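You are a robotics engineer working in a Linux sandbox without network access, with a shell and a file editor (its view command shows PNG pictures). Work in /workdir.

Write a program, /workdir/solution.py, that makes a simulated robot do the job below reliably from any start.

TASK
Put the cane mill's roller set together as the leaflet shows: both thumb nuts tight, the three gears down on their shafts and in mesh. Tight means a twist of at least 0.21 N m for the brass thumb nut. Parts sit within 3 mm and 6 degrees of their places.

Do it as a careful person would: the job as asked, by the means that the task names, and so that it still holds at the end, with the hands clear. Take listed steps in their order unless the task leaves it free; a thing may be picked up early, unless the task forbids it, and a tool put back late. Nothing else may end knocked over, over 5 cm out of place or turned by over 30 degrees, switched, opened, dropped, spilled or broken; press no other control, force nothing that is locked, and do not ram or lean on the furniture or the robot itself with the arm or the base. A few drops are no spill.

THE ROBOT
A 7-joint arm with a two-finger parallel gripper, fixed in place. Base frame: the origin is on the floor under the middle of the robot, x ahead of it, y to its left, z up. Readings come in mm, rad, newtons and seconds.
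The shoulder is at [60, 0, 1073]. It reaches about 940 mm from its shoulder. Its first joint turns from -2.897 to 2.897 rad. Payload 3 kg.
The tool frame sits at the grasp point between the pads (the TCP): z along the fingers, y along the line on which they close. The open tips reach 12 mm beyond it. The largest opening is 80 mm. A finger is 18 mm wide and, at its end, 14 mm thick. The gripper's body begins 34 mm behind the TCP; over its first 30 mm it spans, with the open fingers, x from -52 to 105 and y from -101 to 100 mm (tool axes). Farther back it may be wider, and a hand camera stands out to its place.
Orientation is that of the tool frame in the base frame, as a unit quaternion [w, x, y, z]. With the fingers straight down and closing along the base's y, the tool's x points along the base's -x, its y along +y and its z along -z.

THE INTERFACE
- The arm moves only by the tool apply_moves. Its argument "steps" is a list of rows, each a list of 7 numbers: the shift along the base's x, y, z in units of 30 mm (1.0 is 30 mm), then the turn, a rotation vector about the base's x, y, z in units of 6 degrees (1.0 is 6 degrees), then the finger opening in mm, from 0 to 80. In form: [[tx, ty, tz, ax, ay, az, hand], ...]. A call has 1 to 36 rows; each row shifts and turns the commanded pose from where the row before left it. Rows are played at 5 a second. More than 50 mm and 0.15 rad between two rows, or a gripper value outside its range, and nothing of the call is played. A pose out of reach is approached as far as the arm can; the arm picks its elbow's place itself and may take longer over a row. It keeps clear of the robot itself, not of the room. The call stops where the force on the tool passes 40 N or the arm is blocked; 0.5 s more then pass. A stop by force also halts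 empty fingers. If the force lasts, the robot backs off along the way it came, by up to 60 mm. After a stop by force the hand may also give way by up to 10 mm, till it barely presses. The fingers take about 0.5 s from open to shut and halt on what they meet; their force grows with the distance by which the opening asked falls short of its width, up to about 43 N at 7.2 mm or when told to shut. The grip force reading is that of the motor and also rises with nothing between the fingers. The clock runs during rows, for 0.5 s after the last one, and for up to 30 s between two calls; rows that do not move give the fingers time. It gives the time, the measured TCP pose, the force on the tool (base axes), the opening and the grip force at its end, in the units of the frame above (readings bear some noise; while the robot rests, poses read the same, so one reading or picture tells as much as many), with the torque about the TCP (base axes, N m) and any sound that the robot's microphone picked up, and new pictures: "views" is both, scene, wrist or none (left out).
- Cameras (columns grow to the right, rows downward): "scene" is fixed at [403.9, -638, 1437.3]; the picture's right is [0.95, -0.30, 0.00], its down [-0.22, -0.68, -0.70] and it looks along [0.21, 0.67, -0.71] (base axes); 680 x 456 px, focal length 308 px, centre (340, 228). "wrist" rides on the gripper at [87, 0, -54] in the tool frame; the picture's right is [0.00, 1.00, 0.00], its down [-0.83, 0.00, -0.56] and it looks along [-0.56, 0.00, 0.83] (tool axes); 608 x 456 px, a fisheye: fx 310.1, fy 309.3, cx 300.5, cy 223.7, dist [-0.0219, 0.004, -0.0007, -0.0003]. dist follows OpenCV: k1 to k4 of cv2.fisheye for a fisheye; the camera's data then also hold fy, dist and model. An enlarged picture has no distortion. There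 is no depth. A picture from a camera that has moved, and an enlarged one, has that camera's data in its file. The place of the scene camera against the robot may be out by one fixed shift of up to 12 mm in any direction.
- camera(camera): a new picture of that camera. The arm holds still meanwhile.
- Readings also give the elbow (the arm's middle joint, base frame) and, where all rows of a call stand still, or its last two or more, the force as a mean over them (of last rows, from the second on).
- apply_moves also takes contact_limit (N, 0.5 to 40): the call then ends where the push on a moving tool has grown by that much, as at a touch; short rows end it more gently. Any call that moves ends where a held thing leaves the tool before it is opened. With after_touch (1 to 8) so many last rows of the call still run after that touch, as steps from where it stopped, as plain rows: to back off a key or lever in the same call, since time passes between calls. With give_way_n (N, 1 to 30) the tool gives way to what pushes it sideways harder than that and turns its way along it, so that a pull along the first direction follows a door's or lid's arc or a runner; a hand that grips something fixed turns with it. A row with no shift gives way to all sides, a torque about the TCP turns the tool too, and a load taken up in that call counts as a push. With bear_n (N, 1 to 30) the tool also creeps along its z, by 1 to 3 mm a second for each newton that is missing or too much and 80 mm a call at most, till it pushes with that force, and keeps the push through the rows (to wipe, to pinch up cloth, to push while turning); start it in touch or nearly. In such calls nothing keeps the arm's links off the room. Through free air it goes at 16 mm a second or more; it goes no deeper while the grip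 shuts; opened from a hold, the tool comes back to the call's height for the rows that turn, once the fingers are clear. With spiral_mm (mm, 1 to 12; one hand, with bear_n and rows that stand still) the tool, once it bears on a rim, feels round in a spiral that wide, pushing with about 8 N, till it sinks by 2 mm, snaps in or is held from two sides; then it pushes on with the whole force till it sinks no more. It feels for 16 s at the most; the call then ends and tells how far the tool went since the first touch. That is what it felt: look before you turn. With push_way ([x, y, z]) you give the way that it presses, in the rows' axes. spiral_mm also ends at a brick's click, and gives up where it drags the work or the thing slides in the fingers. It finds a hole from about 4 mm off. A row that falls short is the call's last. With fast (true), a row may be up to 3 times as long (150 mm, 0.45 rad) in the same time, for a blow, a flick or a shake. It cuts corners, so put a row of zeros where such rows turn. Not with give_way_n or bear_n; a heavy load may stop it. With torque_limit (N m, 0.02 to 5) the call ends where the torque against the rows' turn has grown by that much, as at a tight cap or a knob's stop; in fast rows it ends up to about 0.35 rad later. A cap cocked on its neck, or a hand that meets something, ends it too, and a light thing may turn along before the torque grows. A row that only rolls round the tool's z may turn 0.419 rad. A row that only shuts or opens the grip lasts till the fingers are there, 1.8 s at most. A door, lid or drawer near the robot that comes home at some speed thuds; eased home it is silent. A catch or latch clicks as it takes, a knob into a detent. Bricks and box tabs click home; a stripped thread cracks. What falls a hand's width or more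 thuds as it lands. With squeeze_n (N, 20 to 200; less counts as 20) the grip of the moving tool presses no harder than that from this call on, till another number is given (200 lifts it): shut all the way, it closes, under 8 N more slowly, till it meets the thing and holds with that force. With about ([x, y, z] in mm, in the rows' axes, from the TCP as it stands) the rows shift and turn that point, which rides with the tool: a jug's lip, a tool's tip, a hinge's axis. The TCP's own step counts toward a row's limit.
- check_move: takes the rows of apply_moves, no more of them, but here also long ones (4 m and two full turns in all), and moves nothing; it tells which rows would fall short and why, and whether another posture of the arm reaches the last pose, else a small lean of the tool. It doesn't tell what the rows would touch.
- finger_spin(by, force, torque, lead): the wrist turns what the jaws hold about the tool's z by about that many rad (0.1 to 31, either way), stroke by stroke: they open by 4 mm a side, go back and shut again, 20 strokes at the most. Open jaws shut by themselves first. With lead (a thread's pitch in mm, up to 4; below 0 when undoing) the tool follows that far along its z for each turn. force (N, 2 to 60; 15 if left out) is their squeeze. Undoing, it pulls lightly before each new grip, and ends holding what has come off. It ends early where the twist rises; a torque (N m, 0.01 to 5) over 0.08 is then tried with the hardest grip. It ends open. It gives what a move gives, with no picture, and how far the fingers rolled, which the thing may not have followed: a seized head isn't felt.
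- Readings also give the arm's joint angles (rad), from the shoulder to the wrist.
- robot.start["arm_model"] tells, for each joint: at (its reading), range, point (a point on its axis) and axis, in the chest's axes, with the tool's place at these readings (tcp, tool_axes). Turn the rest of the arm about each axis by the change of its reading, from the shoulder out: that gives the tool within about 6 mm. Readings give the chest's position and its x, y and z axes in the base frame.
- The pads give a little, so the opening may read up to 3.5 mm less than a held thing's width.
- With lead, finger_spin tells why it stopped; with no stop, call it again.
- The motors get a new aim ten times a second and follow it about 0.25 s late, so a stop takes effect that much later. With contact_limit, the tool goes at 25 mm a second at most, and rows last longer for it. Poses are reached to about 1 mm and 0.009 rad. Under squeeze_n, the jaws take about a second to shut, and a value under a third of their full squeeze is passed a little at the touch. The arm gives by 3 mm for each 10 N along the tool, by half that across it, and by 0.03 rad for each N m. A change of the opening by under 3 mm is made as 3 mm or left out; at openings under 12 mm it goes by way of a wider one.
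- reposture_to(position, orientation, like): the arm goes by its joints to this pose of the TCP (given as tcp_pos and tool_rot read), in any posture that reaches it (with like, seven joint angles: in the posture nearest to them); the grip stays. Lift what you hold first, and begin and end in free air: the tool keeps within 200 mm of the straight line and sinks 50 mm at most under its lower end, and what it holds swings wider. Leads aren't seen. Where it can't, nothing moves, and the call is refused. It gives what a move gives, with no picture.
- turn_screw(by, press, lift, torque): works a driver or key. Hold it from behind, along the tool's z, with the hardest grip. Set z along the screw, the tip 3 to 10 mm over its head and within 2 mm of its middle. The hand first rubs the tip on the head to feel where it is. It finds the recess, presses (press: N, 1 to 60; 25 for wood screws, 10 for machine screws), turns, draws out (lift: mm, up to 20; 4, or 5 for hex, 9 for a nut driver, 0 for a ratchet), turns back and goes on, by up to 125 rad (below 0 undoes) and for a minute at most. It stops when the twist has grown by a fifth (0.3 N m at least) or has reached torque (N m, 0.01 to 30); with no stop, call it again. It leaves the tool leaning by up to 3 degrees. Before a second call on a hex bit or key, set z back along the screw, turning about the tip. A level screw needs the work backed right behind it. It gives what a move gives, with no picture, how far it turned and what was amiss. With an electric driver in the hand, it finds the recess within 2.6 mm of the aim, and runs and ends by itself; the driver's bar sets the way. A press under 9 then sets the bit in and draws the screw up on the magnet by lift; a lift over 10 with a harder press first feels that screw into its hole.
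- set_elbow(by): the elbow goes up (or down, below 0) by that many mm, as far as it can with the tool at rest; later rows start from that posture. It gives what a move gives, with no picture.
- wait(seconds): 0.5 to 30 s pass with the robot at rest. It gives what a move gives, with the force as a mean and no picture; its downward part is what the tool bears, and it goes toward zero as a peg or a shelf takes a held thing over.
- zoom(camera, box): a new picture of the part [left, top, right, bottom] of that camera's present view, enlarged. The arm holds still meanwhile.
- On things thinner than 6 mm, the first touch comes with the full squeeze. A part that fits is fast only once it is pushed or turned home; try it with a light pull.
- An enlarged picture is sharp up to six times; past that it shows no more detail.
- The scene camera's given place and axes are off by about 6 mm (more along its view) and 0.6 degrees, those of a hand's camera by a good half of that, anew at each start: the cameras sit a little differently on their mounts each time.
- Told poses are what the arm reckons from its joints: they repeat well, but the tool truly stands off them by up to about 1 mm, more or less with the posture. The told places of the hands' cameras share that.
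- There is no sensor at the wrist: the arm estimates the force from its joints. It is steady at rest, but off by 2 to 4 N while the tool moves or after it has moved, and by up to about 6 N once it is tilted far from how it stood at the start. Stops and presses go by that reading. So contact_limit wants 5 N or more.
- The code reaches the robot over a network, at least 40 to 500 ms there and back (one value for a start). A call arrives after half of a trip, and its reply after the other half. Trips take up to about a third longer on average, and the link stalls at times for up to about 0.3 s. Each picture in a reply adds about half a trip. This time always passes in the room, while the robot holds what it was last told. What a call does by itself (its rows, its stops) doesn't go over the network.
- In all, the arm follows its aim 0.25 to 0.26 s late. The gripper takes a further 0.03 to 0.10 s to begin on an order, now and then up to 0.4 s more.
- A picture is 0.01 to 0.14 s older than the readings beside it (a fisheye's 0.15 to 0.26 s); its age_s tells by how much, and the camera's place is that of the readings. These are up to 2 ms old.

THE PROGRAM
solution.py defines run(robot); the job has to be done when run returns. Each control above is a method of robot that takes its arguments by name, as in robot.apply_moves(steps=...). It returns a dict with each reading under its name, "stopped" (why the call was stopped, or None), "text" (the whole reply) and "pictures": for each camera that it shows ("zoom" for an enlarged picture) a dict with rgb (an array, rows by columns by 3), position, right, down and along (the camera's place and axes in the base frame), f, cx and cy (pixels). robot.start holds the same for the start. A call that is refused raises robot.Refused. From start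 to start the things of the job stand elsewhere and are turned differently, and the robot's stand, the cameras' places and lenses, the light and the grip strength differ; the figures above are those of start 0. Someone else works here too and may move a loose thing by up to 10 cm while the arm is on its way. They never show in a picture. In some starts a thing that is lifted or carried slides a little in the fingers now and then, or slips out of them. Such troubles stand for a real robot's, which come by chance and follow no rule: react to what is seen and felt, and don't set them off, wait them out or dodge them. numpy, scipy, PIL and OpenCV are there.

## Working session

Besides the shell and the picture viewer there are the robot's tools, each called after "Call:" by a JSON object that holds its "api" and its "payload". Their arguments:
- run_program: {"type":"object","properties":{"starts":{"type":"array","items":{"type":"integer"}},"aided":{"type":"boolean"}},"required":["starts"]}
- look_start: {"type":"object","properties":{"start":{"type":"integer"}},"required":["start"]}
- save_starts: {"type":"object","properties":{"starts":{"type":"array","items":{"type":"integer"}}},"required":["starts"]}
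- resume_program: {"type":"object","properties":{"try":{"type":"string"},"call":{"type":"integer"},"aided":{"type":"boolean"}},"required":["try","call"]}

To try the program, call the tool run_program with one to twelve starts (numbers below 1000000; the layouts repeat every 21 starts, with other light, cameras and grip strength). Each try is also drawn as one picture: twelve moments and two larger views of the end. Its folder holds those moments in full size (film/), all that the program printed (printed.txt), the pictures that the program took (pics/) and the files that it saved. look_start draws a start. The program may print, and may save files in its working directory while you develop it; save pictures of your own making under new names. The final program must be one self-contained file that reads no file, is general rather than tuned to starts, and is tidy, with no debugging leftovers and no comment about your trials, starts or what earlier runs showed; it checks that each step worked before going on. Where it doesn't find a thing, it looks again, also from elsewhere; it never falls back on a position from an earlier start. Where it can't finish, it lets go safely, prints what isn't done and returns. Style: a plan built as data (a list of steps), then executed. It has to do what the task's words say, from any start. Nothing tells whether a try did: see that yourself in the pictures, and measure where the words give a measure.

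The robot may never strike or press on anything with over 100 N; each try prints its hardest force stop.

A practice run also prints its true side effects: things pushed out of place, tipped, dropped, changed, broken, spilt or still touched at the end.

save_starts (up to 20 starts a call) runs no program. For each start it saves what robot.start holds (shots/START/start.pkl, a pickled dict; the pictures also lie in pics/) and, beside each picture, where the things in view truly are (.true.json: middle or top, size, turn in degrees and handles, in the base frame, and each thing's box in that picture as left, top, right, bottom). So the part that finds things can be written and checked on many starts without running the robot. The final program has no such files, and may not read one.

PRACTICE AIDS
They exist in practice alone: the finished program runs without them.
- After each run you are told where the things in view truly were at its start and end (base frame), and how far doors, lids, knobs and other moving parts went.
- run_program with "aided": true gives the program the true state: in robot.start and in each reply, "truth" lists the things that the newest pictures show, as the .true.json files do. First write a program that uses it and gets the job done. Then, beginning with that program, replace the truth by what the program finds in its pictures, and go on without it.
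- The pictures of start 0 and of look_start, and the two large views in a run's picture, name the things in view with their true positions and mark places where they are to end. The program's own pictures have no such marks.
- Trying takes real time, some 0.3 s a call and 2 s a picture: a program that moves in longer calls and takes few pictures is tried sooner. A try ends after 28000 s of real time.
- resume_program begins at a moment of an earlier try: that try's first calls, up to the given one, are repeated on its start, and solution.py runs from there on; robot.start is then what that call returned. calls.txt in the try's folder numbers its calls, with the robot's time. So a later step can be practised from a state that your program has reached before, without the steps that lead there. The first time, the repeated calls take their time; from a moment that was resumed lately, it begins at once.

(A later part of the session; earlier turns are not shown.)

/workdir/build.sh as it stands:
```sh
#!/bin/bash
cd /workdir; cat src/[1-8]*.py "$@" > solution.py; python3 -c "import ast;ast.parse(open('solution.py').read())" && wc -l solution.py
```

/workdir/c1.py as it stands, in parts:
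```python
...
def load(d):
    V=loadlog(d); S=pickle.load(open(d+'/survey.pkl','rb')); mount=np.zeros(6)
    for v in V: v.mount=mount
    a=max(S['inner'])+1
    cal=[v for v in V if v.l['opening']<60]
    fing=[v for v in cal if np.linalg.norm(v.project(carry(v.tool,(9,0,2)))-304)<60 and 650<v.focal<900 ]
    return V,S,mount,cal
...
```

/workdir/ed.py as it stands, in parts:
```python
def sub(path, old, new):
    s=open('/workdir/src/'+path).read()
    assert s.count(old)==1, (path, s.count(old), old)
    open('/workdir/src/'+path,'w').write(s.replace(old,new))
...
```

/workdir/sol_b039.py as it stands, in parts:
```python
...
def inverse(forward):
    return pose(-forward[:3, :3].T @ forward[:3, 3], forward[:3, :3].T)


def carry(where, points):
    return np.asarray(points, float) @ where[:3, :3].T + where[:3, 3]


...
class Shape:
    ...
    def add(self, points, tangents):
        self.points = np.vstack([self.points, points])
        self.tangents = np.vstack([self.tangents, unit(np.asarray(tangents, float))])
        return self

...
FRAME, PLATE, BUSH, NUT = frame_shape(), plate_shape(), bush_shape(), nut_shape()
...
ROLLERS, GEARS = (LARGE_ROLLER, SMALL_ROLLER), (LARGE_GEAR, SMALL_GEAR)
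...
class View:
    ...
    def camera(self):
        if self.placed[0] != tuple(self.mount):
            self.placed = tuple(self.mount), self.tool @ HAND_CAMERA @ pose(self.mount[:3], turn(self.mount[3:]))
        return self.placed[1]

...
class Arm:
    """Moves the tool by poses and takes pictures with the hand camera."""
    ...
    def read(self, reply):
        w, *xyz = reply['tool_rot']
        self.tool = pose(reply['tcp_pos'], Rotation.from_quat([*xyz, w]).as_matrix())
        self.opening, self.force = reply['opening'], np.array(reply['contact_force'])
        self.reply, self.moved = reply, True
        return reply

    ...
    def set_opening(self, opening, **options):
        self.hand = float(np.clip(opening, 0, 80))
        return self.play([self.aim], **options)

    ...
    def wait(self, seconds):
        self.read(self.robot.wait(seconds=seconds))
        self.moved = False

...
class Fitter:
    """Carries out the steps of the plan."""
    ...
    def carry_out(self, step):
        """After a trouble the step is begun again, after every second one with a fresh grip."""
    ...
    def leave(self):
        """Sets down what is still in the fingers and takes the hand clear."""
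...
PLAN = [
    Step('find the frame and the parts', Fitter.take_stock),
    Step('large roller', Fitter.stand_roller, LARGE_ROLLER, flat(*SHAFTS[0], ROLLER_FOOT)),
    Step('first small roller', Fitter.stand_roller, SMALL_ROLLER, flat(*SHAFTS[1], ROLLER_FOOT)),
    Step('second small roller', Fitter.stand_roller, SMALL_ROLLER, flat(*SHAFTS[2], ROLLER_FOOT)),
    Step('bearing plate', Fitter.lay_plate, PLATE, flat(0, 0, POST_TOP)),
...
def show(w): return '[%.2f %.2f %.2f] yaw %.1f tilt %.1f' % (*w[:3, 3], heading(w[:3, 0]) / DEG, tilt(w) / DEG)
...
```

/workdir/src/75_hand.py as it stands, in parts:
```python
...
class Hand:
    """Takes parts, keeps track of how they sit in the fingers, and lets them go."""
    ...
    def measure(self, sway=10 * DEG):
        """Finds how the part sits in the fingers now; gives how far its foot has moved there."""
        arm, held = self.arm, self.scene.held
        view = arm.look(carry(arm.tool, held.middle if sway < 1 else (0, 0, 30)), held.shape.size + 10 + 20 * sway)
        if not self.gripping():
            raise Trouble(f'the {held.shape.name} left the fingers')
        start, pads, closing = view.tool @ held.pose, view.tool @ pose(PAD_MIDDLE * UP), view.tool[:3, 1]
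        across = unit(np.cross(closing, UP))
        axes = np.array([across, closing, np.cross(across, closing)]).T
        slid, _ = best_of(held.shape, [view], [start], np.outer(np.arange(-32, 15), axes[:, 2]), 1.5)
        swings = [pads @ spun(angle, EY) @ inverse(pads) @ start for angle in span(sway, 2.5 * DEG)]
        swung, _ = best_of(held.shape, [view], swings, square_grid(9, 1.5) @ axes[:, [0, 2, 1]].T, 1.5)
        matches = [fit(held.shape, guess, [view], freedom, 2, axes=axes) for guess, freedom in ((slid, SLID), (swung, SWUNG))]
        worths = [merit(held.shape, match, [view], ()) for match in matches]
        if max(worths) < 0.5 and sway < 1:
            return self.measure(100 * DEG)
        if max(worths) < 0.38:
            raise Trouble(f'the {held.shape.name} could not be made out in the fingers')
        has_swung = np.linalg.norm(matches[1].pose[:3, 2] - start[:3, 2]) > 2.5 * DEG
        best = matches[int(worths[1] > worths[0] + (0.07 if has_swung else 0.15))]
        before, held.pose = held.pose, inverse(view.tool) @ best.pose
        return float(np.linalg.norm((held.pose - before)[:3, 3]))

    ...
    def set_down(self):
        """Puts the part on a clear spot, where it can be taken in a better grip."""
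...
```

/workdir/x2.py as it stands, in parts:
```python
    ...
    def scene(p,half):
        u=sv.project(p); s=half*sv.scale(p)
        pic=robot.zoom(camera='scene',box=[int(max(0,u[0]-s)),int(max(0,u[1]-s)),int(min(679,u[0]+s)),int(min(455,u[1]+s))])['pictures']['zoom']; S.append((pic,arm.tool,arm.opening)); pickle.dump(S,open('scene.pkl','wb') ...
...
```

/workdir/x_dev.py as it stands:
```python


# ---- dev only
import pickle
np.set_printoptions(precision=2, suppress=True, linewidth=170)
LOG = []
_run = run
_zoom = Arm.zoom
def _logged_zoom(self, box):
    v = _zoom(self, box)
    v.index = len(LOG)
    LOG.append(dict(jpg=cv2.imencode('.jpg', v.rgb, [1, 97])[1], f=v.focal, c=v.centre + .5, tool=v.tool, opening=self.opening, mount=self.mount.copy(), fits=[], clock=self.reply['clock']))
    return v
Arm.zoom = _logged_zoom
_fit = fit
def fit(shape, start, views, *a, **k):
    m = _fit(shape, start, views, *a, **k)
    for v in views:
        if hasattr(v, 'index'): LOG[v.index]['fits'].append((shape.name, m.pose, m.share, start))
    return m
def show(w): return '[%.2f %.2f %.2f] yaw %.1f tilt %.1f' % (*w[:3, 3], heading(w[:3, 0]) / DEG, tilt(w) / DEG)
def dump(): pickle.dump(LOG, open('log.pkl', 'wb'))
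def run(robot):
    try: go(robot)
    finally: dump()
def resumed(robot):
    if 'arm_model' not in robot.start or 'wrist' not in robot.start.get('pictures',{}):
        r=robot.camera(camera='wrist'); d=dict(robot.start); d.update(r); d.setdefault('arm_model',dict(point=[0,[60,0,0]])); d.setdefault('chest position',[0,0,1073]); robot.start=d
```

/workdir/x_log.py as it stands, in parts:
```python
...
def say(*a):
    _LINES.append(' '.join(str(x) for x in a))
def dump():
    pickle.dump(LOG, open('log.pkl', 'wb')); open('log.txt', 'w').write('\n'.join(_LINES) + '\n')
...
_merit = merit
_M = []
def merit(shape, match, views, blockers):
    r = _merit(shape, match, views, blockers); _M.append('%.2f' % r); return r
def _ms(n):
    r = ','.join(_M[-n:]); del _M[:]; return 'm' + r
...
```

```bash
cd /workdir && cat src/10_head.py src/20_shapes.py
```

```text
"""Assembles the cane mill's roller set in the order of its leaflet.

Every part is found by matching its edges in the hand camera's pictures, taken,
measured again in the fingers, and felt into its place.  Units: mm, rad, N.
"""
import functools
import itertools
from collections import namedtuple

import cv2
import numpy as np
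from scipy.optimize import least_squares
from scipy.spatial.transform import Rotation

DEG = np.pi / 180
EX, EY, UP = np.eye(3)


class Trouble(Exception):
    """A step did not work out."""


# ---------------------------------------------------------------- poses

def turn(vector):
    return cv2.Rodrigues(np.asarray(vector, float))[0]


def turn_of(axes):
    return Rotation.from_matrix(axes).as_rotvec()


def pose(place=(0, 0, 0), axes=np.eye(3)):
    result = np.eye(4)
    result[:3, :3], result[:3, 3] = axes, place
    return result


def spun(angle, axis=UP):
    return pose(axes=turn(np.multiply(axis, angle)))


def flat(x, y, z, yaw=0.0):
    return pose((x, y, z), turn((0, 0, yaw)))


def levelled(where):
    return flat(*where[:3, 3], heading(where[:3, 0]))


def shifted(start, by):
    return pose(start[:3, 3] + by, start[:3, :3])


def inverse(forward):
    return pose(-forward[:3, :3].T @ forward[:3, 3], forward[:3, :3].T)


def carry(where, points):
    return np.asarray(points, float) @ where[:3, :3].T + where[:3, 3]


def unit(vector):
    return vector / np.maximum(np.linalg.norm(vector, axis=-1, keepdims=True), 1e-9)


def heading(vector):
    return float(np.arctan2(vector[1], vector[0]))


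def level(angle):
    return np.array([np.cos(angle), np.sin(angle), 0.0])


def wrap(angle, period=2 * np.pi):
    return (angle + period / 2) % period - period / 2


def tilt(where):
    return float(np.arccos(np.clip(where[2, 2], -1, 1)))


def apart(one, other):
    """Level distance between two poses."""
    return float(np.linalg.norm(one[:2, 3] - other[:2, 3]))


def swing(source, target):
    """The shortest rotation that takes one direction to another."""
    normal = np.cross(source, target)
    return turn(unit(normal) * np.arctan2(np.linalg.norm(normal), source @ target))


def span(half, step):
    count = int(round(half / step))
    return np.arange(-count, count + 1) * step


def square_grid(half, step):
    return np.array([(x, y, 0.0) for x in span(half, step) for y in span(half, step)])


# ---------------------------------------------------------------- the parts' shapes

class Shape:
    """The edges and solids of a thing, in its own axes."""

    def __init__(self, name, period=None):
        self.name, self.period = name, period
        self.points = np.zeros((0, 3))
        self.tangents = np.zeros((0, 3))
        self.tubes, self.outlined, self.toothed, self.boxes, self.patches = [], [], [], [], []
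        self.grain = None

    def add(self, points, tangents):
        self.points = np.vstack([self.points, points])
        self.tangents = np.vstack([self.tangents, unit(np.asarray(tangents, float))])
        return self

    def ring(self, radius, z, count, at=(0, 0)):
        angle = np.arange(count) * 2 * np.pi / count
        cos, sin = np.cos(angle), np.sin(angle)
        return self.add(np.c_[at[0] + radius * cos, at[1] + radius * sin, np.full(count, z)],
                        np.c_[-sin, cos, np.zeros(count)])

    def line(self, start, end, count):
        start, end = np.array(start, float), np.array(end, float)
        share = (np.arange(count) + 1) / (count + 1)
        return self.add(start + np.outer(share, end - start), np.tile(end - start, (count, 1)))

    def rectangle(self, half_x, half_y, z, counts, at=(0, 0)):
        x, y = at
        for side in (-1, 1):
            self.line((x - half_x, y + side * half_y, z), (x + half_x, y + side * half_y, z), counts[0])
            self.line((x + side * half_x, y - half_y, z), (x + side * half_x, y + half_y, z), counts[1])
        return self

    def tube(self, radius, low, high, outline=0, at=(0, 0)):
        self.tubes.append((np.array(at, float), radius, low, high))
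        if outline:
            self.outlined.append((np.array(at, float), radius, np.linspace(low, high, outline + 2)[1:-1]))
        return self

    def box(self, low, high):
        self.boxes.append((np.array(low, float), np.array(high, float)))
        return self

    def patch(self, colour, xs, ys, zs):
        self.patches.append((colour, np.array(list(itertools.product(xs, ys, zs)), float)))
        return self

    def round_patch(self, colour, radius, z, middles=((0, 0),)):
        points = [(*at, z) + radius * level(angle) for at in middles for angle in np.arange(8) * np.pi / 4]
        self.patches.append((colour, np.array(points)))
        return self

    def hides(self, points, eye, slack=-0.45):
        """Which points the solids hide from the eye, both in the shape's axes."""
        ray = eye - points
        ray = np.where(np.abs(ray) < 1e-6, 1e-6, ray)
        hidden = np.zeros(len(points), bool)
        for low, high in self.boxes:
            a, b = (low - slack - points) / ray, (high + slack - points) / ray
            hidden |= np.maximum(np.minimum(a, b).max(1), 0) < np.minimum(np.maximum(a, b).min(1), 1)
        square = (ray[:, :2] ** 2).sum(1)
        for at, radius, low, high in self.tubes:
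            offset = points[:, :2] - at
            middle = -(offset * ray[:, :2]).sum(1) / square
            half = np.sqrt(np.maximum(middle ** 2 - ((offset ** 2).sum(1) - (radius + slack) ** 2) / square, 0))
            a, b = (low - slack - points[:, 2]) / ray[:, 2], (high + slack - points[:, 2]) / ray[:, 2]
            enter = np.maximum(np.maximum(middle - half, np.minimum(a, b)), 0)
            hidden |= enter < np.minimum(np.minimum(middle + half, np.maximum(a, b)), 1)
        return hidden

    def gap(self, points):
        """Distance of points, in the shape's axes, from its solids."""
        gaps = [np.linalg.norm(np.maximum(np.maximum(low - points, points - high), 0), axis=1)
                for low, high in self.boxes]
        for at, radius, low, high in self.tubes + self.toothed:
            across = np.linalg.norm(points[:, :2] - at, axis=1) - radius
            along = np.maximum(low - points[:, 2], points[:, 2] - high)
            gaps.append(np.hypot(np.maximum(across, 0), np.maximum(along, 0)))
        return np.min(gaps, axis=0)

    def cloud(self):
        return self.skin(8)

    def middle(self):
        return (self.cloud.min(0) + self.cloud.max(0)) / 2

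    def size(self):
        """How far the solids reach from the middle."""
        return float(np.linalg.norm(self.cloud - self.middle, axis=1).max())

    def skin(self, spacing):
        """Points all over the solids."""
        def steps(low, high):
            return np.linspace(low, high, int(np.ceil((high - low) / spacing)) + 1)
        clouds = []
        for low, high in self.boxes:
            grid = np.array(list(itertools.product(*map(steps, low, high))))
            clouds.append(grid[((grid == low) | (grid == high)).any(1)])
        for at, radius, low, high in self.tubes + self.toothed:
            rim = [radius * level(arc / radius) for arc in steps(0, 2 * np.pi * radius)]
            clouds += [np.add(rim, (*at, z)) for z in steps(low, high)]
        return np.vstack(clouds)

    def edges(self, where, eye):
        """The edge points and their directions that show from the eye, in the base frame."""
        eye = carry(inverse(where), eye)
        points, tangents = [self.points], [self.tangents]
        for at, radius, heights in self.outlined:
            toward = eye[:2] - at
            if np.linalg.norm(toward) > 1.3 * radius:
                spread = np.arccos(radius / np.linalg.norm(toward))
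                for side in (-spread, spread):
                    rim = at + radius * level(heading(toward) + side)[:2]
                    points.append(np.c_[np.tile(rim, (len(heights), 1)), heights])
                    tangents.append(np.tile(UP, (len(heights), 1)))
        points, tangents = np.vstack(points), np.vstack(tangents)
        shown = ~self.hides(points, eye)
        return carry(where, points[shown]), tangents[shown] @ where[:3, :3].T


# The frame's axes: x through its posts, z = 0 on the table.
POSTS = ((90, 0), (-90, 0))
SHAFTS = ((0, 20), (36, -16), (-36, -16))
BASE_TOP, BEARING_TOP, POST_TOP, STUD_TOP = 20.0, 33.0, 108.2, 121.2
ROLLER_FOOT = 22.3
JOURNAL, BARREL_TOP, ROUND_TOP, ROLLER_LENGTH = 12.0, 81.0, 101.0, 119.0
PLATE_THICK, TAB_Y, TAB_TOP = 6.0, -49.0, 30.0
BUSH_BODY, BUSH_HEIGHT = 6.0, 14.0
NUT_HEIGHT = 17.5
GEAR_THICK, GEAR_HEIGHT = 12.0, 22.0
TRAY_FLOOR, TRAY_RIM = 4.0, 16.0


def frame_shape():
    shape = Shape('frame', 2 * np.pi).box((-110, -60, 0), (110, 62, BASE_TOP))
    for at in SHAFTS:
        shape.ring(13.9, BEARING_TOP - 0.2, 36, at).ring(7.45, BEARING_TOP, 20, at)
        shape.tube(14, BASE_TOP, BEARING_TOP - 0.2, at=at)
    for at in POSTS:
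        shape.ring(9, POST_TOP, 28, at).tube(9, BASE_TOP, POST_TOP, 8, at)
        shape.ring(3.1, STUD_TOP, 10, at).tube(3.8, POST_TOP, STUD_TOP - 0.8, at=at)
    return shape.patch('green', span(102, 34), (-52, 54), [BASE_TOP]).round_patch('brass', 11, BEARING_TOP, SHAFTS)


def roller_shape(name, radius, rim, fluted):
    shape = Shape(name, np.pi / 2)
    shape.radius, shape.grain = radius, Shape('barrel').tube(radius - 0.4, JOURNAL, BARREL_TOP)
    for z in np.linspace(JOURNAL + 7, BARREL_TOP - 7, 8):
        shape.grain.ring(radius - 0.8, z, 15)
    if fluted:
        shape.grain.tangents[:] = UP
    shape.tube(radius - 0.4, JOURNAL, BARREL_TOP, 16).ring(rim, BARREL_TOP, 48).ring(rim, JOURNAL, 32)
    shape.tube(7, 0, JOURNAL, 3).ring(6.7, 0, 12)
    shape.tube(7, BARREL_TOP, ROUND_TOP, 6).ring(7, ROUND_TOP, 12)
    shape.box((-5, -5, ROUND_TOP), (5, 5, ROLLER_LENGTH - 1.5))
    shape.rectangle(3.45, 3.45, ROLLER_LENGTH, (3, 3)).rectangle(5, 5, ROLLER_LENGTH - 1.5, (4, 4))
    for x, y in itertools.product((-5, 5), repeat=2):
        shape.line((x, y, ROUND_TOP), (x, y, ROLLER_LENGTH - 1.5), 5)
    return shape


def plate_shape():
    shape = Shape('bearing plate', 2 * np.pi)
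    shape.box((-108, -54, 0), (108, 50, PLATE_THICK)).box((-18, -54, PLATE_THICK), (18, -44, TAB_TOP))
    shape.rectangle(107.85, 51.8, PLATE_THICK, (26, 13), (0, -2)).rectangle(18, 5, TAB_TOP - 0.4, (6, 2), (0, TAB_Y))
    for at in SHAFTS:
        shape.ring(11.9, PLATE_THICK, 28, at)
    for at in POSTS:
        shape.ring(4.6, PLATE_THICK, 18, at)
    return shape.patch('green', span(100, 25), (-38, 42), [PLATE_THICK])


def bush_shape():
    shape = Shape('bush').tube(11.5, 0, BUSH_BODY, 2).tube(16, BUSH_BODY, BUSH_HEIGHT - 0.4, 4)
    shape.round_patch('brass', 11, BUSH_HEIGHT / 2)
    return shape.ring(15.8, BUSH_HEIGHT - 0.1, 44).ring(7.85, BUSH_HEIGHT, 28).ring(15.9, BUSH_BODY + 0.1, 36)


def nut_shape():
    shape = Shape('thumb nut').tube(10, 0, 5).tube(14.8, 5, NUT_HEIGHT - 0.5, 5)
    shape.round_patch('brass', 9, NUT_HEIGHT / 2)
    return shape.ring(14.0, NUT_HEIGHT, 56).ring(14.6, 5.2, 24)


def gear_shape(name, teeth, root, tip):
    shape = Shape(name, np.pi / 2)
    shape.teeth, shape.toothed = teeth, [(np.zeros(2), tip, 0, GEAR_THICK)]
    shape.round_patch('dark', root - 2, GEAR_THICK)
    shape.tube(root, 0, GEAR_THICK).tube(12, GEAR_THICK, GEAR_HEIGHT - 0.6).ring(11.5, GEAR_HEIGHT, 24)
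    shape.rectangle(5.43, 5.43, GEAR_HEIGHT, (6, 6))
    top = GEAR_THICK * UP
    for angle in np.arange(teeth) * 2 * np.pi / teeth:
        out, side, between = level(angle), level(angle + np.pi / 2), angle + np.pi / teeth
        shape.add([tip * out + top, root * level(between) + top], [side, level(between + np.pi / 2)])
        for flank in (-side, side):
            shape.add([(root + 2.5) * out + 2.45 * flank + top, (tip - 1.5) * out + 1.55 * flank + top],
                      [out, out - 0.4 * flank])
    return shape


def tray_shape(name, rings=(), rails=()):
    shape = Shape(name, 2 * np.pi)
    for side in (-1, 1):
        shape.line((-125, side * 154.5, 15), (125, side * 154.5, 15), 28)
        shape.line((side * 139.5, -140, 15), (side * 139.5, 140, 15), 30)
        shape.box((-139, side * 152 - 2.5, 0), (139, side * 152 + 2.5, TRAY_RIM - 1))
        shape.box((side * 137 - 2.5, -154, 0), (side * 137 + 2.5, 154, TRAY_RIM - 1))
    for at in rings:
        shape.tube(19.5, TRAY_FLOOR, 17, at=at).ring(19.3, 17, 20, at).ring(8, 17, 10, at)
    for x in rails:
        shape.box((x - 5, 20, TRAY_FLOOR), (x + 5, 120, TRAY_RIM)).rectangle(5, 50, TRAY_RIM, (2, 20), (x, 70))
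    shape.grain = shape
    return shape


def leaflet_shape():
    """The leaflet in the axes of its lower edge, with y leading behind it."""
    shape = Shape('leaflet', 2 * np.pi).line((-210, 0, 1), (210, 0, 1), 40)
    for x in (-210, 210):
        shape.line((x, 0, 1), (x, 134, 265), 24)
    for low in range(0, 265, 14):
        shape.box((-210, low * 134 / 265 + 1, low), (210, 195, low + 14))
    return shape


def corner_shape():
    """The table's front corner at the wall: x runs along the front edge to the right, y to the back."""
    shape = Shape('table corner', 2 * np.pi).line((0, 0, 0), (700, 0, 0), 50).line((0, 0, 0), (0, 450, 0), 60)
    return shape.patch('red', [0], span(200, 50) + 150, (15, 40))


@functools.cache
def finger_shape(opening):
    """Both fingers in the tool's axes, with the edges of their tips that face the camera."""
    shape = Shape('fingers')
    for side in (-1, 1):
        inner, seam, outer = side * (opening / 2 + np.array([0, 9.3, 14]))
        shape.line((9, inner, 9.3), (9, outer, 9.3), 14).line((9, seam, -6), (9, seam, 9), 8)
        for half, near, far, back, front in ((9, 0, 14, -7, 12), (10.5, 2, 19, -18, -7), (10.5, 7, 27, -36, -18)):
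            near, far = sorted((side * (opening / 2 + near), side * (opening / 2 + far)))
            shape.box((-half, near, back), (half, far, front))
    return shape


FRAME, PLATE, BUSH, NUT = frame_shape(), plate_shape(), bush_shape(), nut_shape()
LEAFLET, CORNER = leaflet_shape(), corner_shape()
TRAYS = (tray_shape('roller tray', rings=((-60, 75), (60, 90), (60, -20))), tray_shape('gear tray', rails=(-65, 65)))
TRAY_BOTTOM = Shape('tray bottom').box((-138, -153, 0), (138, 153, TRAY_FLOOR))
LARGE_ROLLER = roller_shape('large roller', 27.0, 26.2, fluted=True)
SMALL_ROLLER = roller_shape('small roller', 21.0, 20.3, fluted=False)
LARGE_GEAR = gear_shape('large gear', 16, 24.5, 32.3)
SMALL_GEAR = gear_shape('small gear', 12, 17.2, 25.0)
ROLLERS, GEARS = (LARGE_ROLLER, SMALL_ROLLER), (LARGE_GEAR, SMALL_GEAR)
PALM = Shape('palm').box((-21, -103, -105), (21, 103, -34))
HAND = Shape('hand').box((-23, -105, -105), (23, 105, -32)).box((-54, -19, -82), (-23, 19, -40))
HAND.box((23, -18, -96), (108, 18, -33)).tube(90, -140, -102).tube(60, -260, -140)
HAND_SKIN = HAND.skin(8)


@functools.cache
def finger_skin(opening):
    return finger_shape(opening).skin(4)
```

```bash
cd /workdir && sed -n 70,100p x_log.py && python - <<'EOF'
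from ed import *
sub('src/40_find.py','''def merit(shape, match, views, blockers):
    """How well a fitted pose explains the pictures, from 0 to 1."""
    if match.count < min(40, 0.3 * len(shape.points)):''','''def merit(shape, match, views, blockers, least=40):
    """How well a fitted pose explains the pictures, from 0 to 1; 0 if too few of its edge points show."""
    if match.count < min(least, 0.3 * len(shape.points)):''')
sub('src/75_hand.py',"merit(held.shape, match, [view], ()) for","merit(held.shape, match, [view], (), least=24) for")
sub('x_log.py',"def merit(shape, match, views, blockers):\n    r = _merit(shape, match, views, blockers);","def merit(shape, match, views, blockers, **k):\n    r = _merit(shape, match, views, blockers, **k);")
EOF
cat ed.py
```

```text
    try: _run(robot)
    except Exception:
        say(traceback.format_exc()); raise
def sub(path, old, new):
    s=open('/workdir/src/'+path).read()
    assert s.count(old)==1, (path, s.count(old), old)
    open('/workdir/src/'+path,'w').write(s.replace(old,new))
def cut(path, start, end, new):
    s=open('/workdir/src/'+path).read()
    assert s.count(start)==1, (path, s.count(start), start)
    a=s.index(start); b=s.index(end,a) if end else len(s)
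    open('/workdir/src/'+path,'w').write(s[:a]+new+s[b:])Traceback (most recent call last):
  File "<stdin>", line 2, in <module>
  File "/workdir/ed.py", line 2, in sub
    s=open('/workdir/src/'+path).read()
      ~~~~^^^^^^^^^^^^^^^^^^^^^^
FileNotFoundError: [Errno 2] No such file or directory: '/workdir/src/src/40_find.py'
```

```bash
cd /workdir && python - <<'EOF'
from ed import *
sub('40_find.py','''def merit(shape, match, views, blockers):
    """How well a fitted pose explains the pictures, from 0 to 1."""
    if match.count < min(40, 0.3 * len(shape.points)):''','''def merit(shape, match, views, blockers, least=40):
    """How well a fitted pose explains the pictures, from 0 to 1; 0 if too few of its edge points show."""
    if match.count < min(least, 0.3 * len(shape.points)):''')
sub('75_hand.py',"merit(held.shape, match, [view], ()) for","merit(held.shape, match, [view], (), least=24) for")
s=open('x_log.py').read().replace("def merit(shape, match, views, blockers):\n    r = _merit(shape, match, views, blockers);","def merit(shape, match, views, blockers, **k):\n    r = _merit(shape, match, views, blockers, **k);")
open('x_log.py','w').write(s)
EOF
cat > x_drop.py <<'EOF'

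# ---- dev: practice of the recovery from drops
import random
_D = dict(left=None, scene=None, done=set(), step=None)
_play1 = Arm.play
def _dropping(self, poses, **k):
    sc = _D['scene']
    if sc and sc.held and self.hand == 0 and _D['left'] is not None and not k:
        prev = self.aim
        for i, p in enumerate(poses[:33]):
            _D['left'] -= np.linalg.norm((p - prev)[:3, 3]); prev = p
            if _D['left'] <= 0:
                _D['left'] = None; _D['done'].add(_D['step'])
                batch = (poses + [poses[-1]] * 2)[:i + 3]
                rows = self.rows(batch)
                for r in rows[i:]: r[6] = float(self.opening + 10)
                self.read(self.robot.apply_moves(steps=rows)); self.aim = self.tool
                w = p @ sc.held.pose
                say('t%d' % self.reply['clock'], 'DROP', sc.held.shape.name, show(w), 'over', carry(w, sc.held.shape.cloud)[:, 2].min() - sc.level, 'in frame', carry(inverse(sc.frame), w[:3, 3]))
                self.set_opening(0); self.wait(2.0)
                r = self.robot.camera(camera='scene')
                say('   truth', [(t.get('name'), {a: b for a, b in t.items() if a in ('middle', 'top', 'size')}) for t in r.get('truth', []) if sc.held.shape.name.split()[-1] in str(t.get('name'))])
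                return 'the held thing left the tool (test)'
    return _play1(self, poses, **k)
Arm.play = _dropping
_take = Hand.take
def _armed_take(self, shape, seat):
    _D['left'] = None; r = _take(self, shape, seat); _D['scene'] = self.scene
    if _D['step'] not in _D['done'] and _D['on']: _D['left'] = random.uniform(5, 330)
    return r
Hand.take = _armed_take
ATTEMPTS = 4
def _run(robot):
    random.seed(int(robot.start['tcp_pos'][0] * 10))
    f = Fitter(robot); fails = 0
    for step in PLAN:
        _D['step'] = step.name; _D['on'] = random.random() < (0.35 if step.shape in (*ROLLERS, PLATE) else 0.7)
        try: f.carry_out(step)
        except Trouble as e:
            say('FAILED', step.name); print('FAILED', step.name); fails += 1; dump()
            if f.scene.held: f.hand.set_down()
            if step.shape in (*ROLLERS, PLATE) or fails == 3: break
    f.leave()
_print = print
def print(*a):
    if 'FAILED' in a[0]: _print(*a)
EOF
ls shots/1/ shots/1/pics; head -c 700 shots/1/pics/*scene*.true.json; ./build.sh x_dev.py x_log.py x_drop.py
```

```text
shots/1/:
pics
start.pkl

shots/1/pics:
000_scene.json
000_scene.png
000_scene.true.json
000_wrist.json
000_wrist.png
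000_wrist.true.json
{"time_s": 0.0, "things": [{"name": "cane mill frame", "centre": [664.0, -57.0, 800.0], "size": [220.0, 122.0, 121.0], "yaw": -27.0, "tilt": 0, "foot_top_z": [740.0, 861.0], "box": [294, 221, 366, 263]}, {"name": "large mill roller", "centre": [701.0, 64.0, 767.0], "size": [54.0, 54.0, 119.0], "yaw": -159.0, "tilt": 90, "foot_top_z": [734.0, 800.0], "box": [310, 204, 339, 226]}, {"name": "brass bush", "centre": [636.0, -266.0, 751.0], "size": [32.0, 32.0, 14.0], "yaw": 2.0, "tilt": 0, "foot_top_z": [744.0, 758.0], "box": [348, 295, 360, 307]}, {"name": "large gear", "centre": [567.0, -354.0, 755.0], "size": [64.0, 64.0, 22.0], "yaw": -88.0, "tilt": 0, "foot_top_z": [744.0, 766.0], "box": [332109 solution.py
```

```bash
cd /workdir && sed -i "s/\[(t.get('name'), {a: b for a, b in t.items() if a in ('middle', 'top', 'size')}) for t in r.get('truth', \[\]) if/[(t.get('name'), t.get('centre'), t.get('tilt')) for t in _things(r) if/" x_drop.py && cat >> x_drop.py <<'EOF'
def _things(r):
    t = r.get('truth') or []
    if isinstance(t, dict): t = t.get('things') or [x for v in t.values() for x in (v.get('things', []) if isinstance(v, dict) else v if isinstance(v, list) else [])]
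    return [x for x in t if isinstance(x, dict)]
EOF
python - <<'EOF'
import pickle,glob
import sys; sys.path.insert(0,'/workdir')
L=pickle.load(open('/workdir/runs/008_start0/log.pkl','rb'))
x=L[0] if isinstance(L,list) else next(iter(L.values()))
print(type(L), type(x), x.keys() if isinstance(x,dict) else [type(y) for y in x])
t=x.get('truth') if isinstance(x,dict) else None
print(str(t)[:300])
EOF
./build.sh x_dev.py x_log.py x_drop.py
```

```text
<class 'list'> <class 'dict'> dict_keys(['name', 'pic', 'p', 'R', 'q', 'truth'])
[{'name': 'cane mill frame', 'centre': [690.0, -3.0, 800.0], 'size': [220.0, 122.0, 121.0], 'yaw': -175.0, 'tilt': 0, 'foot_top_z': [740.0, 861.0]}, {'name': 'large mill roller', 'centre': [611.0, 259.0, 803.0], 'size': [54.0, 54.0, 119.0], 'yaw': -151.0, 'tilt': 0, 'foot_top_z': [744.0, 863.0]}, {'
2113 solution.py
```

Call:
{"api": "run_program", "payload": {"starts": [210,213,215,216,218,220,224,227,228,229], "aided": true}}

```text
start 210: the program ran to its end; ended at 1155 s after 778 calls; force stops 0; side effects: none; picture: runs/040_start210/film.png
truly, at the start (base frame, mm): cane mill frame middle [690.0, -3.0, 800.0], turned -175.0 degrees; large mill roller middle [611.0, 259.0, 803.0], turned -151.0 degrees; brass bush middle [629.0, -222.0, 751.0], turned 4.0 degrees; large gear middle [563.0, -312.0, 755.0], turned -86.0 degrees; small mill roller middle [821.0, 493.0, 766.0], turned 170.0 degrees; brass bush middle [635.0, -307.0, 751.0], turned 4.0 degrees; small gear middle [557.0, -225.0, 755.0], turned -69.0 degrees; small mill roller middle [694.0, 434.0, 803.0], turned -177.0 degrees; brass bush middle [642.0, -391.0, 751.0], turned 4.0 degrees; small gear middle [570.0, -400.0, 755.0], turned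 -52.0 degrees; bearing plate middle [721.0, -305.0, 771.0], turned 105.0 degrees; brass thumb nut middle [742.0, 324.0, 753.0], turned 76.0 degrees; brass thumb nut middle [697.0, 376.0, 753.0], turned -29.0 degrees; gear tray middle [665.0, -304.0, 748.0], turned -86.0 degrees
truly, at the end (base frame, mm): cane mill frame middle [689.0, -3.0, 800.0], turned -175.0 degrees; large mill roller middle [691.0, -22.0, 822.0], turned 179.0 degrees; large gear middle [690.0, -22.0, 875.0], turned -91.0 degrees; small mill roller middle [724.0, 17.0, 822.0], turned 125.0 degrees; small gear middle [651.0, 10.0, 875.0], turned 74.0 degrees; small mill roller middle [651.0, 10.0, 822.0], turned 158.0 degrees; brass bush middle [724.0, 17.0, 856.0], turned 19.0 degrees; small gear middle [724.0, 17.0, 875.0], turned 36.0 degrees; bearing plate middle [689.0, 0.0, 863.0], turned -175.0 degrees; brass thumb nut middle [779.0, 5.0, 863.0], turned -136.0 degrees; brass thumb nut middle [599.0, -10.0, 863.0], turned 69.0 degrees

start 213: the program ran to its end; ended at 1491 s after 1231 calls; force stops 0; side effects: none; picture: runs/040_start213/film.png
truly, at the start (base frame, mm): cane mill frame middle [493.0, 527.0, 800.0], turned 127.0 degrees; large mill roller middle [282.0, 440.0, 767.0], turned 43.0 degrees; brass bush middle [615.0, 375.0, 751.0], turned -166.0 degrees; large gear middle [563.0, 164.0, 755.0], turned -47.0 degrees; small mill roller middle [120.0, 864.0, 766.0], turned -142.0 degrees; brass bush middle [616.0, 213.0, 751.0], turned 43.0 degrees; small gear middle [503.0, 228.0, 755.0], turned -30.0 degrees; small mill roller middle [170.0, 668.0, 803.0], turned 60.0 degrees; brass bush middle [674.0, 151.0, 751.0], turned 43.0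 degrees; small gear middle [607.0, 93.0, 755.0], turned -132.0 degrees; bearing plate middle [723.0, 266.0, 771.0], turned -114.0 degrees; brass thumb nut middle [272.0, 602.0, 753.0], turned -110.0 degrees; brass thumb nut middle [-4.0, 720.0, 749.0], turned 170.0 degrees; roller tray middle [187.0, 682.0, 748.0], turned -45.0 degrees
truly, at the end (base frame, mm): cane mill frame middle [493.0, 527.0, 800.0], turned 126.0 degrees; large mill roller middle [478.0, 516.0, 822.0], turned -48.0 degrees; brass bush middle [552.0, 453.0, 879.0], turned 148.0 degrees; large gear middle [477.0, 516.0, 875.0], turned -49.0 degrees; small mill roller middle [528.0, 507.0, 822.0], turned -174.0 degrees; small gear middle [528.0, 507.0, 875.0], turned 0.0 degrees; small mill roller middle [486.0, 566.0, 822.0], turned 127.0 degrees; brass bush middle [486.0, 566.0, 856.0], turned 140.0 degrees; small gear middle [486.0, 566.0, 875.0], turned -150.0 degrees; bearing plate middle [495.0, 529.0, 863.0], turned 127.0 degrees; brass thumb nut middle [440.0, 600.0, 863.0], turned -34.0 degrees; brass thumb nut middle [547.0, 455.0, 863.0], turned 107.0 degrees
FAILED bush of the second small roller

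start 215: the program ran to its end; ended at 2076 s after 1645 calls; force stops 3, the hardest at 70 N; side effects: none; picture: runs/040_start215/film.png
truly, at the start (base frame, mm): cane mill frame middle [764.0, 100.0, 800.0], turned 30.0 degrees; large mill roller middle [583.0, 217.0, 799.0], turned 49.0 degrees; brass bush middle [673.0, -128.0, 751.0], turned 53.0 degrees; large gear middle [594.0, -203.0, 755.0], turned -90.0 degrees; small mill roller middle [606.0, 530.0, 803.0], turned 30.0 degrees; brass bush middle [669.0, -237.0, 751.0], turned -170.0 degrees; small gear middle [595.0, -115.0, 755.0], turned -73.0 degrees; small mill roller middle [751.0, 326.0, 803.0], turned -23.0 degrees; brass bush middle [666.0, -288.0, 751.0], turned 0.0 degrees; small gear middle [594.0, -291.0, 755.0], turned -56.0 degrees; bearing plate middle [769.0, -204.0, 771.0], turned -90.0 degrees; brass thumb nut middle [815.0, 434.0, 753.0], turned 126.0 degrees; brass thumb nut middle [826.0, 333.0, 753.0], turned 88.0 degrees
truly, at the end (base frame, mm): cane mill frame middle [764.0, 100.0, 800.0], turned 29.0 degrees; large mill roller middle [755.0, 116.0, 822.0], turned 31.0 degrees; large gear middle [755.0, 116.0, 875.0], turned -58.0 degrees; small mill roller middle [741.0, 67.0, 822.0], turned -72.0 degrees; small gear middle [686.0, -30.0, 751.0], turned -107.0 degrees; small mill roller middle [804.0, 102.0, 822.0], turned -35.0 degrees; brass bush middle [791.0, -56.0, 754.0], turned 19.0 degrees; small gear middle [804.0, 103.0, 875.0], turned 55.0 degrees; bearing plate middle [766.0, 96.0, 863.0], turned 30.0 degrees; brass thumb nut middle [843.0, 143.0, 863.0], turned 71.0 degrees; brass thumb nut middle [783.0, 302.0, 754.0], turned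 67.0 degrees
FAILED second thumb nut
FAILED bush of the second small roller
FAILED second small gear

start 216: the program crashed; ended at 2235 s after 1388 calls; force stops 0; side effects: cm gear2 is still touched; cm plate was dropped, not set down; cm roller0 was dropped, not set down; cm gear0 was dropped, not set down; picture: runs/040_start216/film.png
truly, at the start (base frame, mm): cane mill frame middle [405.0, 544.0, 800.0], turned 147.0 degrees; large mill roller middle [89.0, 507.0, 803.0], turned 145.0 degrees; brass bush middle [654.0, 139.0, 747.0], turned -128.0 degrees; large gear middle [469.0, 186.0, 755.0], turned -45.0 degrees; small mill roller middle [136.0, 831.0, 803.0], turned 122.0 degrees; brass bush middle [520.0, 237.0, 751.0], turned 45.0 degrees; small gear middle [407.0, 248.0, 755.0], turned -28.0 degrees; small mill roller middle [93.0, 671.0, 803.0], turned -64.0 degrees; brass bush middle [570.0, 199.0, 751.0], turned -84.0 degrees; small gear middle [531.0, 124.0, 755.0], turned -11.0 degrees; bearing plate middle [593.0, 333.0, 771.0], turned -63.0 degrees; brass thumb nut middle [195.0, 683.0, 753.0], turned -1.0 degrees; brass thumb nut middle [-13.0, 619.0, 753.0], turned 138.0 degrees; gear tray middle [541.0, 258.0, 748.0], turned -45.0 degrees; leaflet middle [585.0, 693.0, 873.0], turned -35.0 degrees
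truly, at the end (base frame, mm): cane mill frame middle [405.0, 543.0, 800.0], turned 147.0 degrees; large mill roller middle [395.0, 528.0, 822.0], turned -73.0 degrees; brass bush middle [635.0, 284.0, 757.0], turned -77.0 degrees; large gear middle [498.0, 386.0, 762.0], turned -7.0 degrees; small mill roller middle [444.0, 537.0, 822.0], turned -134.0 degrees; brass bush middle [395.0, 527.0, 856.0], turned 71.0 degrees; small gear middle [429.0, 320.0, 761.0], turned -20.0 degrees; small mill roller middle [384.0, 577.0, 822.0], turned -84.0 degrees; brass bush middle [385.0, 577.0, 856.0], turned 23.0 degrees; small gear middle [384.0, 542.0, 986.0], turned 6.0 degrees; bearing plate middle [407.0, 545.0, 863.0], turned 147.0 degrees; brass thumb nut middle [481.0, 495.0, 863.0], turned 24.0 degrees; brass thumb nut middle [331.0, 594.0, 863.0], turned -56.0 degrees; leaflet middle [585.0, 693.0, 873.0], turned -35.0 degrees; roller tray middle [123.0, 665.0, 748.0], turned -45.0 degrees; gear tray middle [541.0, 258.0, 748.0], turned -45.0 degrees
FAILED bush of the second small roller
FAILED large gear
Traceback (most recent call last):
  File "solution.py", line 1987, in run
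    try: go(robot)
         ~~^^^^^^^
  File "solution.py", line 2061, in go
    try: _run(robot)
         ~~~~^^^^^^^
  File "solution.py", line 2101, in _run
    try: f.carry_out(step)
         ~~~~~~~~~~~^^^^^^
  File "solution.py", line 2003, in g
    try: r = f(self, *a, **k)
             ~^^^^^^^^^^^^^^^
  File "solution.py", line 1665, in carry_out
    return step.action(self, step)
           ~~~~~~~~~~~^^^^^^^^^^^^
  File "solution.py", line 1855, in mesh_gear
    goal, opening = self.fetch(step)
                    ~~~~~~~~~~^^^^^^
  File "solution.py", line 1731, in fetch
    self.remeasure(self.fitted_on(step, [LARGE_GEAR]), GEAR_THICK, 42)
                   ~~~~~~~~~~~~~~^^^^^^^^^^^^^^^^^^^^
  File "solution.py", line 1685, in fitted_on
    return min((k for k in range(len(fitted)) if fitted[k][0] in shapes), key=lambda k: apart(fitted[k][1], step.seat))
ValueError: min() iterable argument is empty

start 218: the program ran to its end; ended at 790 s after 417 calls; force stops 0; side effects: none; picture: runs/040_start218/film.png
truly, at the start (base frame, mm): cane mill frame middle [394.0, 475.0, 800.0], turned -159.0 degrees; large mill roller middle [177.0, 598.0, 803.0], turned -63.0 degrees; brass bush middle [548.0, 305.0, 751.0], turned 51.0 degrees; large gear middle [568.0, 195.0, 755.0], turned -39.0 degrees; small mill roller middle [274.0, 652.0, 803.0], turned -44.0 degrees; brass bush middle [586.0, 266.0, 751.0], turned -50.0 degrees; small gear middle [500.0, 251.0, 755.0], turned -22.0 degrees; small mill roller middle [185.0, 864.0, 803.0], turned -102.0 degrees; brass bush middle [707.0, 191.0, 751.0], turned 19.0 degrees; small gear middle [634.0, 126.0, 755.0], turned 129.0 degrees; bearing plate middle [637.0, 354.0, 771.0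], turned 104.0 degrees; brass thumb nut middle [130.0, 757.0, 753.0], turned 179.0 degrees; brass thumb nut middle [55.0, 737.0, 753.0], turned -69.0 degrees
truly, at the end (base frame, mm): cane mill frame middle [394.0, 475.0, 800.0], turned -159.0 degrees; large mill roller middle [401.0, 457.0, 822.0], turned -88.0 degrees; brass bush middle [548.0, 305.0, 751.0], turned 51.0 degrees; large gear middle [568.0, 195.0, 755.0], turned -39.0 degrees; small mill roller middle [355.0, 477.0, 822.0], turned -39.0 degrees; brass bush middle [586.0, 266.0, 751.0], turned -50.0 degrees; small gear middle [500.0, 251.0, 755.0], turned -22.0 degrees; small mill roller middle [480.0, 697.0, 761.0], turned -115.0 degrees; brass bush middle [707.0, 191.0, 751.0], turned 19.0 degrees; small gear middle [634.0, 126.0, 755.0], turned 129.0 degrees; bearing plate middle [637.0, 354.0, 771.0], turned 104.0 degrees; brass thumb nut middle [130.0, 757.0, 753.0], turned 179.0 degrees; brass thumb nut middle [55.0, 737.0, 753.0], turned -69.0 degrees
FAILED second small roller

start 220: the program ran to its end; ended at 2044 s after 1747 calls; force stops 0; side effects: none; picture: runs/040_start220/film.png
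truly, at the start (base frame, mm): cane mill frame middle [356.0, 522.0, 800.0], turned 180.0 degrees; large mill roller middle [114.0, 535.0, 803.0], turned 43.0 degrees; brass bush middle [478.0, 310.0, 751.0], turned 40.0 degrees; large gear middle [479.0, 198.0, 755.0], turned -50.0 degrees; small mill roller middle [155.0, 729.0, 803.0], turned -122.0 degrees; brass bush middle [533.0, 245.0, 751.0], turned 40.0 degrees; small gear middle [421.0, 265.0, 755.0], turned -33.0 degrees; small mill roller middle [86.0, 792.0, 803.0], turned 85.0 degrees; brass bush middle [602.0, 155.0, 751.0], turned 53.0 degrees; small gear middle [536.0, 131.0, 755.0], turned -16.0 degrees; bearing plate middle [670.0, 221.0, 770.0], turned 94.0 degrees; brass thumb nut middle [-71.0, 725.0, 749.0], turned 161.0 degrees; brass thumb nut middle [193.0, 623.0, 753.0], turned 156.0 degrees; roller tray middle [117.0, 682.0, 748.0], turned -45.0 degrees
truly, at the end (base frame, mm): cane mill frame middle [355.0, 522.0, 800.0], turned 180.0 degrees; large mill roller middle [355.0, 503.0, 822.0], turned 11.0 degrees; brass bush middle [356.0, 504.0, 856.0], turned 64.0 degrees; large gear middle [459.0, 319.0, 755.0], turned -26.0 degrees; small mill roller middle [319.0, 539.0, 822.0], turned -140.0 degrees; brass bush middle [320.0, 539.0, 856.0], turned 70.0 degrees; small gear middle [421.0, 265.0, 755.0], turned -33.0 degrees; small mill roller middle [391.0, 538.0, 822.0], turned 27.0 degrees; brass bush middle [520.0, 351.0, 751.0], turned -39.0 degrees; small gear middle [536.0, 131.0, 755.0], turned -16.0 degrees; bearing plate middle [356.0, 526.0, 863.0], turned 180.0 degrees; brass thumb nut middle [265.0, 523.0, 863.0], turned -101.0 degrees; brass thumb nut middle [289.0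, 569.0, 863.0], turned -10.0 degrees; gear tray middle [556.0, 265.0, 748.0], turned -50.0 degrees
FAILED second thumb nut
FAILED bush of the second small roller
FAILED large gear

start 224: the program ran to its end; ended at 1209 s after 696 calls; force stops 1, the hardest at 40 N; side effects: none; picture: runs/040_start224/film.png
truly, at the start (base frame, mm): cane mill frame middle [400.0, 554.0, 800.0], turned -152.0 degrees; large mill roller middle [237.0, 520.0, 767.0], turned 165.0 degrees; brass bush middle [642.0, 127.0, 747.0], turned 58.0 degrees; large gear middle [504.0, 221.0, 755.0], turned -45.0 degrees; small mill roller middle [77.0, 817.0, 803.0], turned 132.0 degrees; brass bush middle [555.0, 272.0, 751.0], turned 45.0 degrees; small gear middle [442.0, 284.0, 755.0], turned -28.0 degrees; small mill roller middle [209.0, 705.0, 803.0], turned -130.0 degrees; brass bush middle [589.0, 190.0, 751.0], turned -144.0 degrees; small gear middle [553.0, 140.0, 755.0], turned 33.0 degrees; bearing plate middle [696.0, 213.0, 769.0], turned 132.0 degrees; brass thumb nut middle [51.0, 767.0, 753.0], turned -138.0 degrees; brass thumb nut middle [192.0, 809.0, 753.0], turned -5.0 degrees; gear tray middle [576.0, 293.0, 748.0], turned -45.0 degrees
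truly, at the end (base frame, mm): cane mill frame middle [399.0, 553.0, 800.0], turned -152.0 degrees; large mill roller middle [408.0, 536.0, 822.0], turned 178.0 degrees; brass bush middle [423.0, 585.0, 856.0], turned 112.0 degrees; large gear middle [408.0, 536.0, 875.0], turned -2.0 degrees; small mill roller middle [422.0, 585.0, 822.0], turned -138.0 degrees; small gear middle [423.0, 585.0, 875.0], turned -52.0 degrees; small mill roller middle [359.0, 551.0, 822.0], turned -118.0 degrees; small gear middle [359.0, 551.0, 875.0], turned 158.0 degrees; bearing plate middle [398.0, 557.0, 863.0], turned -152.0 degrees; brass thumb nut middle [319.0, 512.0, 863.0], turned -29.0 degrees; brass thumb nut middle [478.0, 597.0, 863.0], turned 88.0 degrees; gear tray middle [576.0, 293.0, 748.0], turned -45.0 degrees

start 227: the program crashed; ended at 1134 s after 808 calls; force stops 0; side effects: cm bush0 was dropped, not set down; cm bush1 was dropped, not set down; picture: runs/040_start227/film.png
truly, at the start (base frame, mm): cane mill frame middle [774.0, 62.0, 800.0], turned -162.0 degrees; large mill roller middle [559.0, 129.0, 799.0], turned 77.0 degrees; brass bush middle [724.0, -160.0, 751.0], turned 158.0 degrees; large gear middle [610.0, -262.0, 755.0], turned -97.0 degrees; small mill roller middle [667.0, 576.0, 761.0], turned 8.0 degrees; brass bush middle [682.0, -271.0, 751.0], turned -7.0 degrees; small gear middle [621.0, -174.0, 755.0], turned -80.0 degrees; small mill roller middle [784.0, 477.0, 803.0], turned -110.0 degrees; brass bush middle [671.0, -355.0, 751.0], turned -7.0 degrees; small gear middle [600.0, -349.0, 755.0], turned -63.0 degrees; bearing plate middle [810.0, -336.0, 770.0], turned 138.0 degrees; brass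 thumb nut middle [582.0, 387.0, 753.0], turned -93.0 degrees; brass thumb nut middle [693.0, 399.0, 753.0], turned 104.0 degrees; gear tray middle [711.0, -274.0, 748.0], turned -97.0 degrees
truly, at the end (base frame, mm): 
FAILED bush of the second small roller
Traceback (most recent call last):
  File "solution.py", line 2101, in _run
    try: f.carry_out(step)
         ~~~~~~~~~~~^^^^^^
  File "solution.py", line 2003, in g
    try: r = f(self, *a, **k)
             ~^^^^^^^^^^^^^^^
  File "solution.py", line 1668, in carry_out
    raise Trouble(f'{step.name} did not work out')
<run_path>.Trouble: bush of the second small roller did not work out

During handling of the above exception, another exception occurred:

Traceback (most recent call last):
  File "solution.py", line 1987, in run
    try: go(robot)
         ~~^^^^^^^
  File "solution.py", line 2061, in go
    try: _run(robot)
         ~~~~^^^^^^^
  File "solution.py", line 2104, in _run
    if f.scene.held: f.hand.set_down()
                     ~~~~~~~~~~~~~~~^^
  File "solution.py", line 2003, in g
    try: r = f(self, *a, **k)
             ~^^^^^^^^^^^^^^^
  File "solution.py", line 1618, in set_down
    self.measure()
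    ~~~~~~~~~~~~^^
  File "solution.py", line 2003, in g
    try: r = f(self, *a, **k)
             ~^^^^^^^^^^^^^^^
  File "solution.py", line 1495, in measure
    raise Trouble(f'the {held.shape.name} left the fingers')
<run_path>.Trouble: the bush left the fingers

start 228: the program ran to its end; ended at 2063 s after 1291 calls; force stops 0; side effects: none; picture: runs/040_start228/film.png
truly, at the start (base frame, mm): cane mill frame middle [427.0, 561.0, 800.0], turned 49.0 degrees; large mill roller middle [187.0, 642.0, 803.0], turned -160.0 degrees; brass bush middle [566.0, 420.0, 751.0], turned 7.0 degrees; large gear middle [546.0, 224.0, 755.0], turned -44.0 degrees; small mill roller middle [88.0, 714.0, 803.0], turned -172.0 degrees; brass bush middle [595.0, 276.0, 751.0], turned 46.0 degrees; small gear middle [482.0, 285.0, 755.0], turned -27.0 degrees; small mill roller middle [282.0, 826.0, 803.0], turned -127.0 degrees; brass bush middle [672.0, 218.0, 751.0], turned -149.0 degrees; small gear middle [612.0, 149.0, 755.0], turned 163.0 degrees; bearing plate middle [743.0, 343.0, 771.0], turned -35.0 degrees; brass thumb nut middle [92.0, 806.0, 753.0], turned 131.0 degrees; brass thumb nut middle [162.0, 786.0, 753.0], turned -129.0 degrees; gear tray middle [616.0, 298.0, 748.0], turned -44.0 degrees
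truly, at the end (base frame, mm): cane mill frame middle [428.0, 560.0, 800.0], turned 48.0 degrees; large mill roller middle [414.0, 573.0, 822.0], turned 179.0 degrees; brass bush middle [416.0, 522.0, 856.0], turned -86.0 degrees; large gear middle [414.0, 573.0, 875.0], turned -3.0 degrees; small mill roller middle [416.0, 522.0, 822.0], turned -121.0 degrees; small gear middle [502.0, 408.0, 759.0], turned -38.0 degrees; brass bush middle [464.0, 575.0, 856.0], turned 154.0 degrees; small gear middle [464.0, 576.0, 875.0], turned -32.0 degrees; bearing plate middle [430.0, 557.0, 863.0], turned 47.0 degrees; brass thumb nut middle [368.0, 493.0, 863.0], turned 33.0 degrees; brass thumb nut middle [489.0, 626.0, 863.0], turned -13.0 degrees
FAILED second small gear

start 229: the program ran to its end; ended at 1434 s after 1060 calls; force stops 0; side effects: none; picture: runs/040_start229/film.png
truly, at the start (base frame, mm): cane mill frame middle [725.0, 96.0, 800.0], turned -102.0 degrees; large mill roller middle [587.0, 159.0, 799.0], turned 46.0 degrees; brass bush middle [661.0, -139.0, 751.0], turned -52.0 degrees; large gear middle [574.0, -251.0, 755.0], turned -74.0 degrees; small mill roller middle [731.0, 513.0, 803.0], turned -125.0 degrees; brass bush middle [644.0, -231.0, 751.0], turned 16.0 degrees; small gear middle [747.0, -103.0, 755.0], turned -150.0 degrees; small mill roller middle [579.0, 415.0, 803.0], turned -60.0 degrees; brass bush middle [667.0, -313.0, 751.0], turned 16.0 degrees; small gear middle [598.0, -336.0, 755.0], turned -40.0 degrees; bearing plate middle [764.0, -296.0, 770.0], turned -66.0 degrees; brass thumb nut middle [776.0, 372.0, 753.0], turned -34.0 degrees; brass thumb nut middle [601.0, 562.0, 749.0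], turned 96.0 degrees; roller tray middle [665.0, 400.0, 748.0], turned -90.0 degrees
truly, at the end (base frame, mm): cane mill frame middle [724.0, 96.0, 800.0], turned -102.0 degrees; large mill roller middle [743.0, 92.0, 822.0], turned 38.0 degrees; brass bush middle [701.0, 64.0, 856.0], turned -33.0 degrees; large gear middle [744.0, 92.0, 875.0], turned -52.0 degrees; small mill roller middle [715.0, 134.0, 822.0], turned -142.0 degrees; brass bush middle [716.0, 135.0, 856.0], turned -3.0 degrees; small gear middle [701.0, 108.0, 880.0], turned 95.0 degrees; small mill roller middle [701.0, 64.0, 822.0], turned -102.0 degrees; small gear middle [701.0, 64.0, 875.0], turned -109.0 degrees; bearing plate middle [722.0, 97.0, 863.0], turned -102.0 degrees; brass thumb nut middle [712.0, 231.0, 749.0], turned 53.0 degrees; brass thumb nut middle [705.0, 8.0, 863.0], turned 165.0 degrees
FAILED second thumb nut
FAILED second small gear
```

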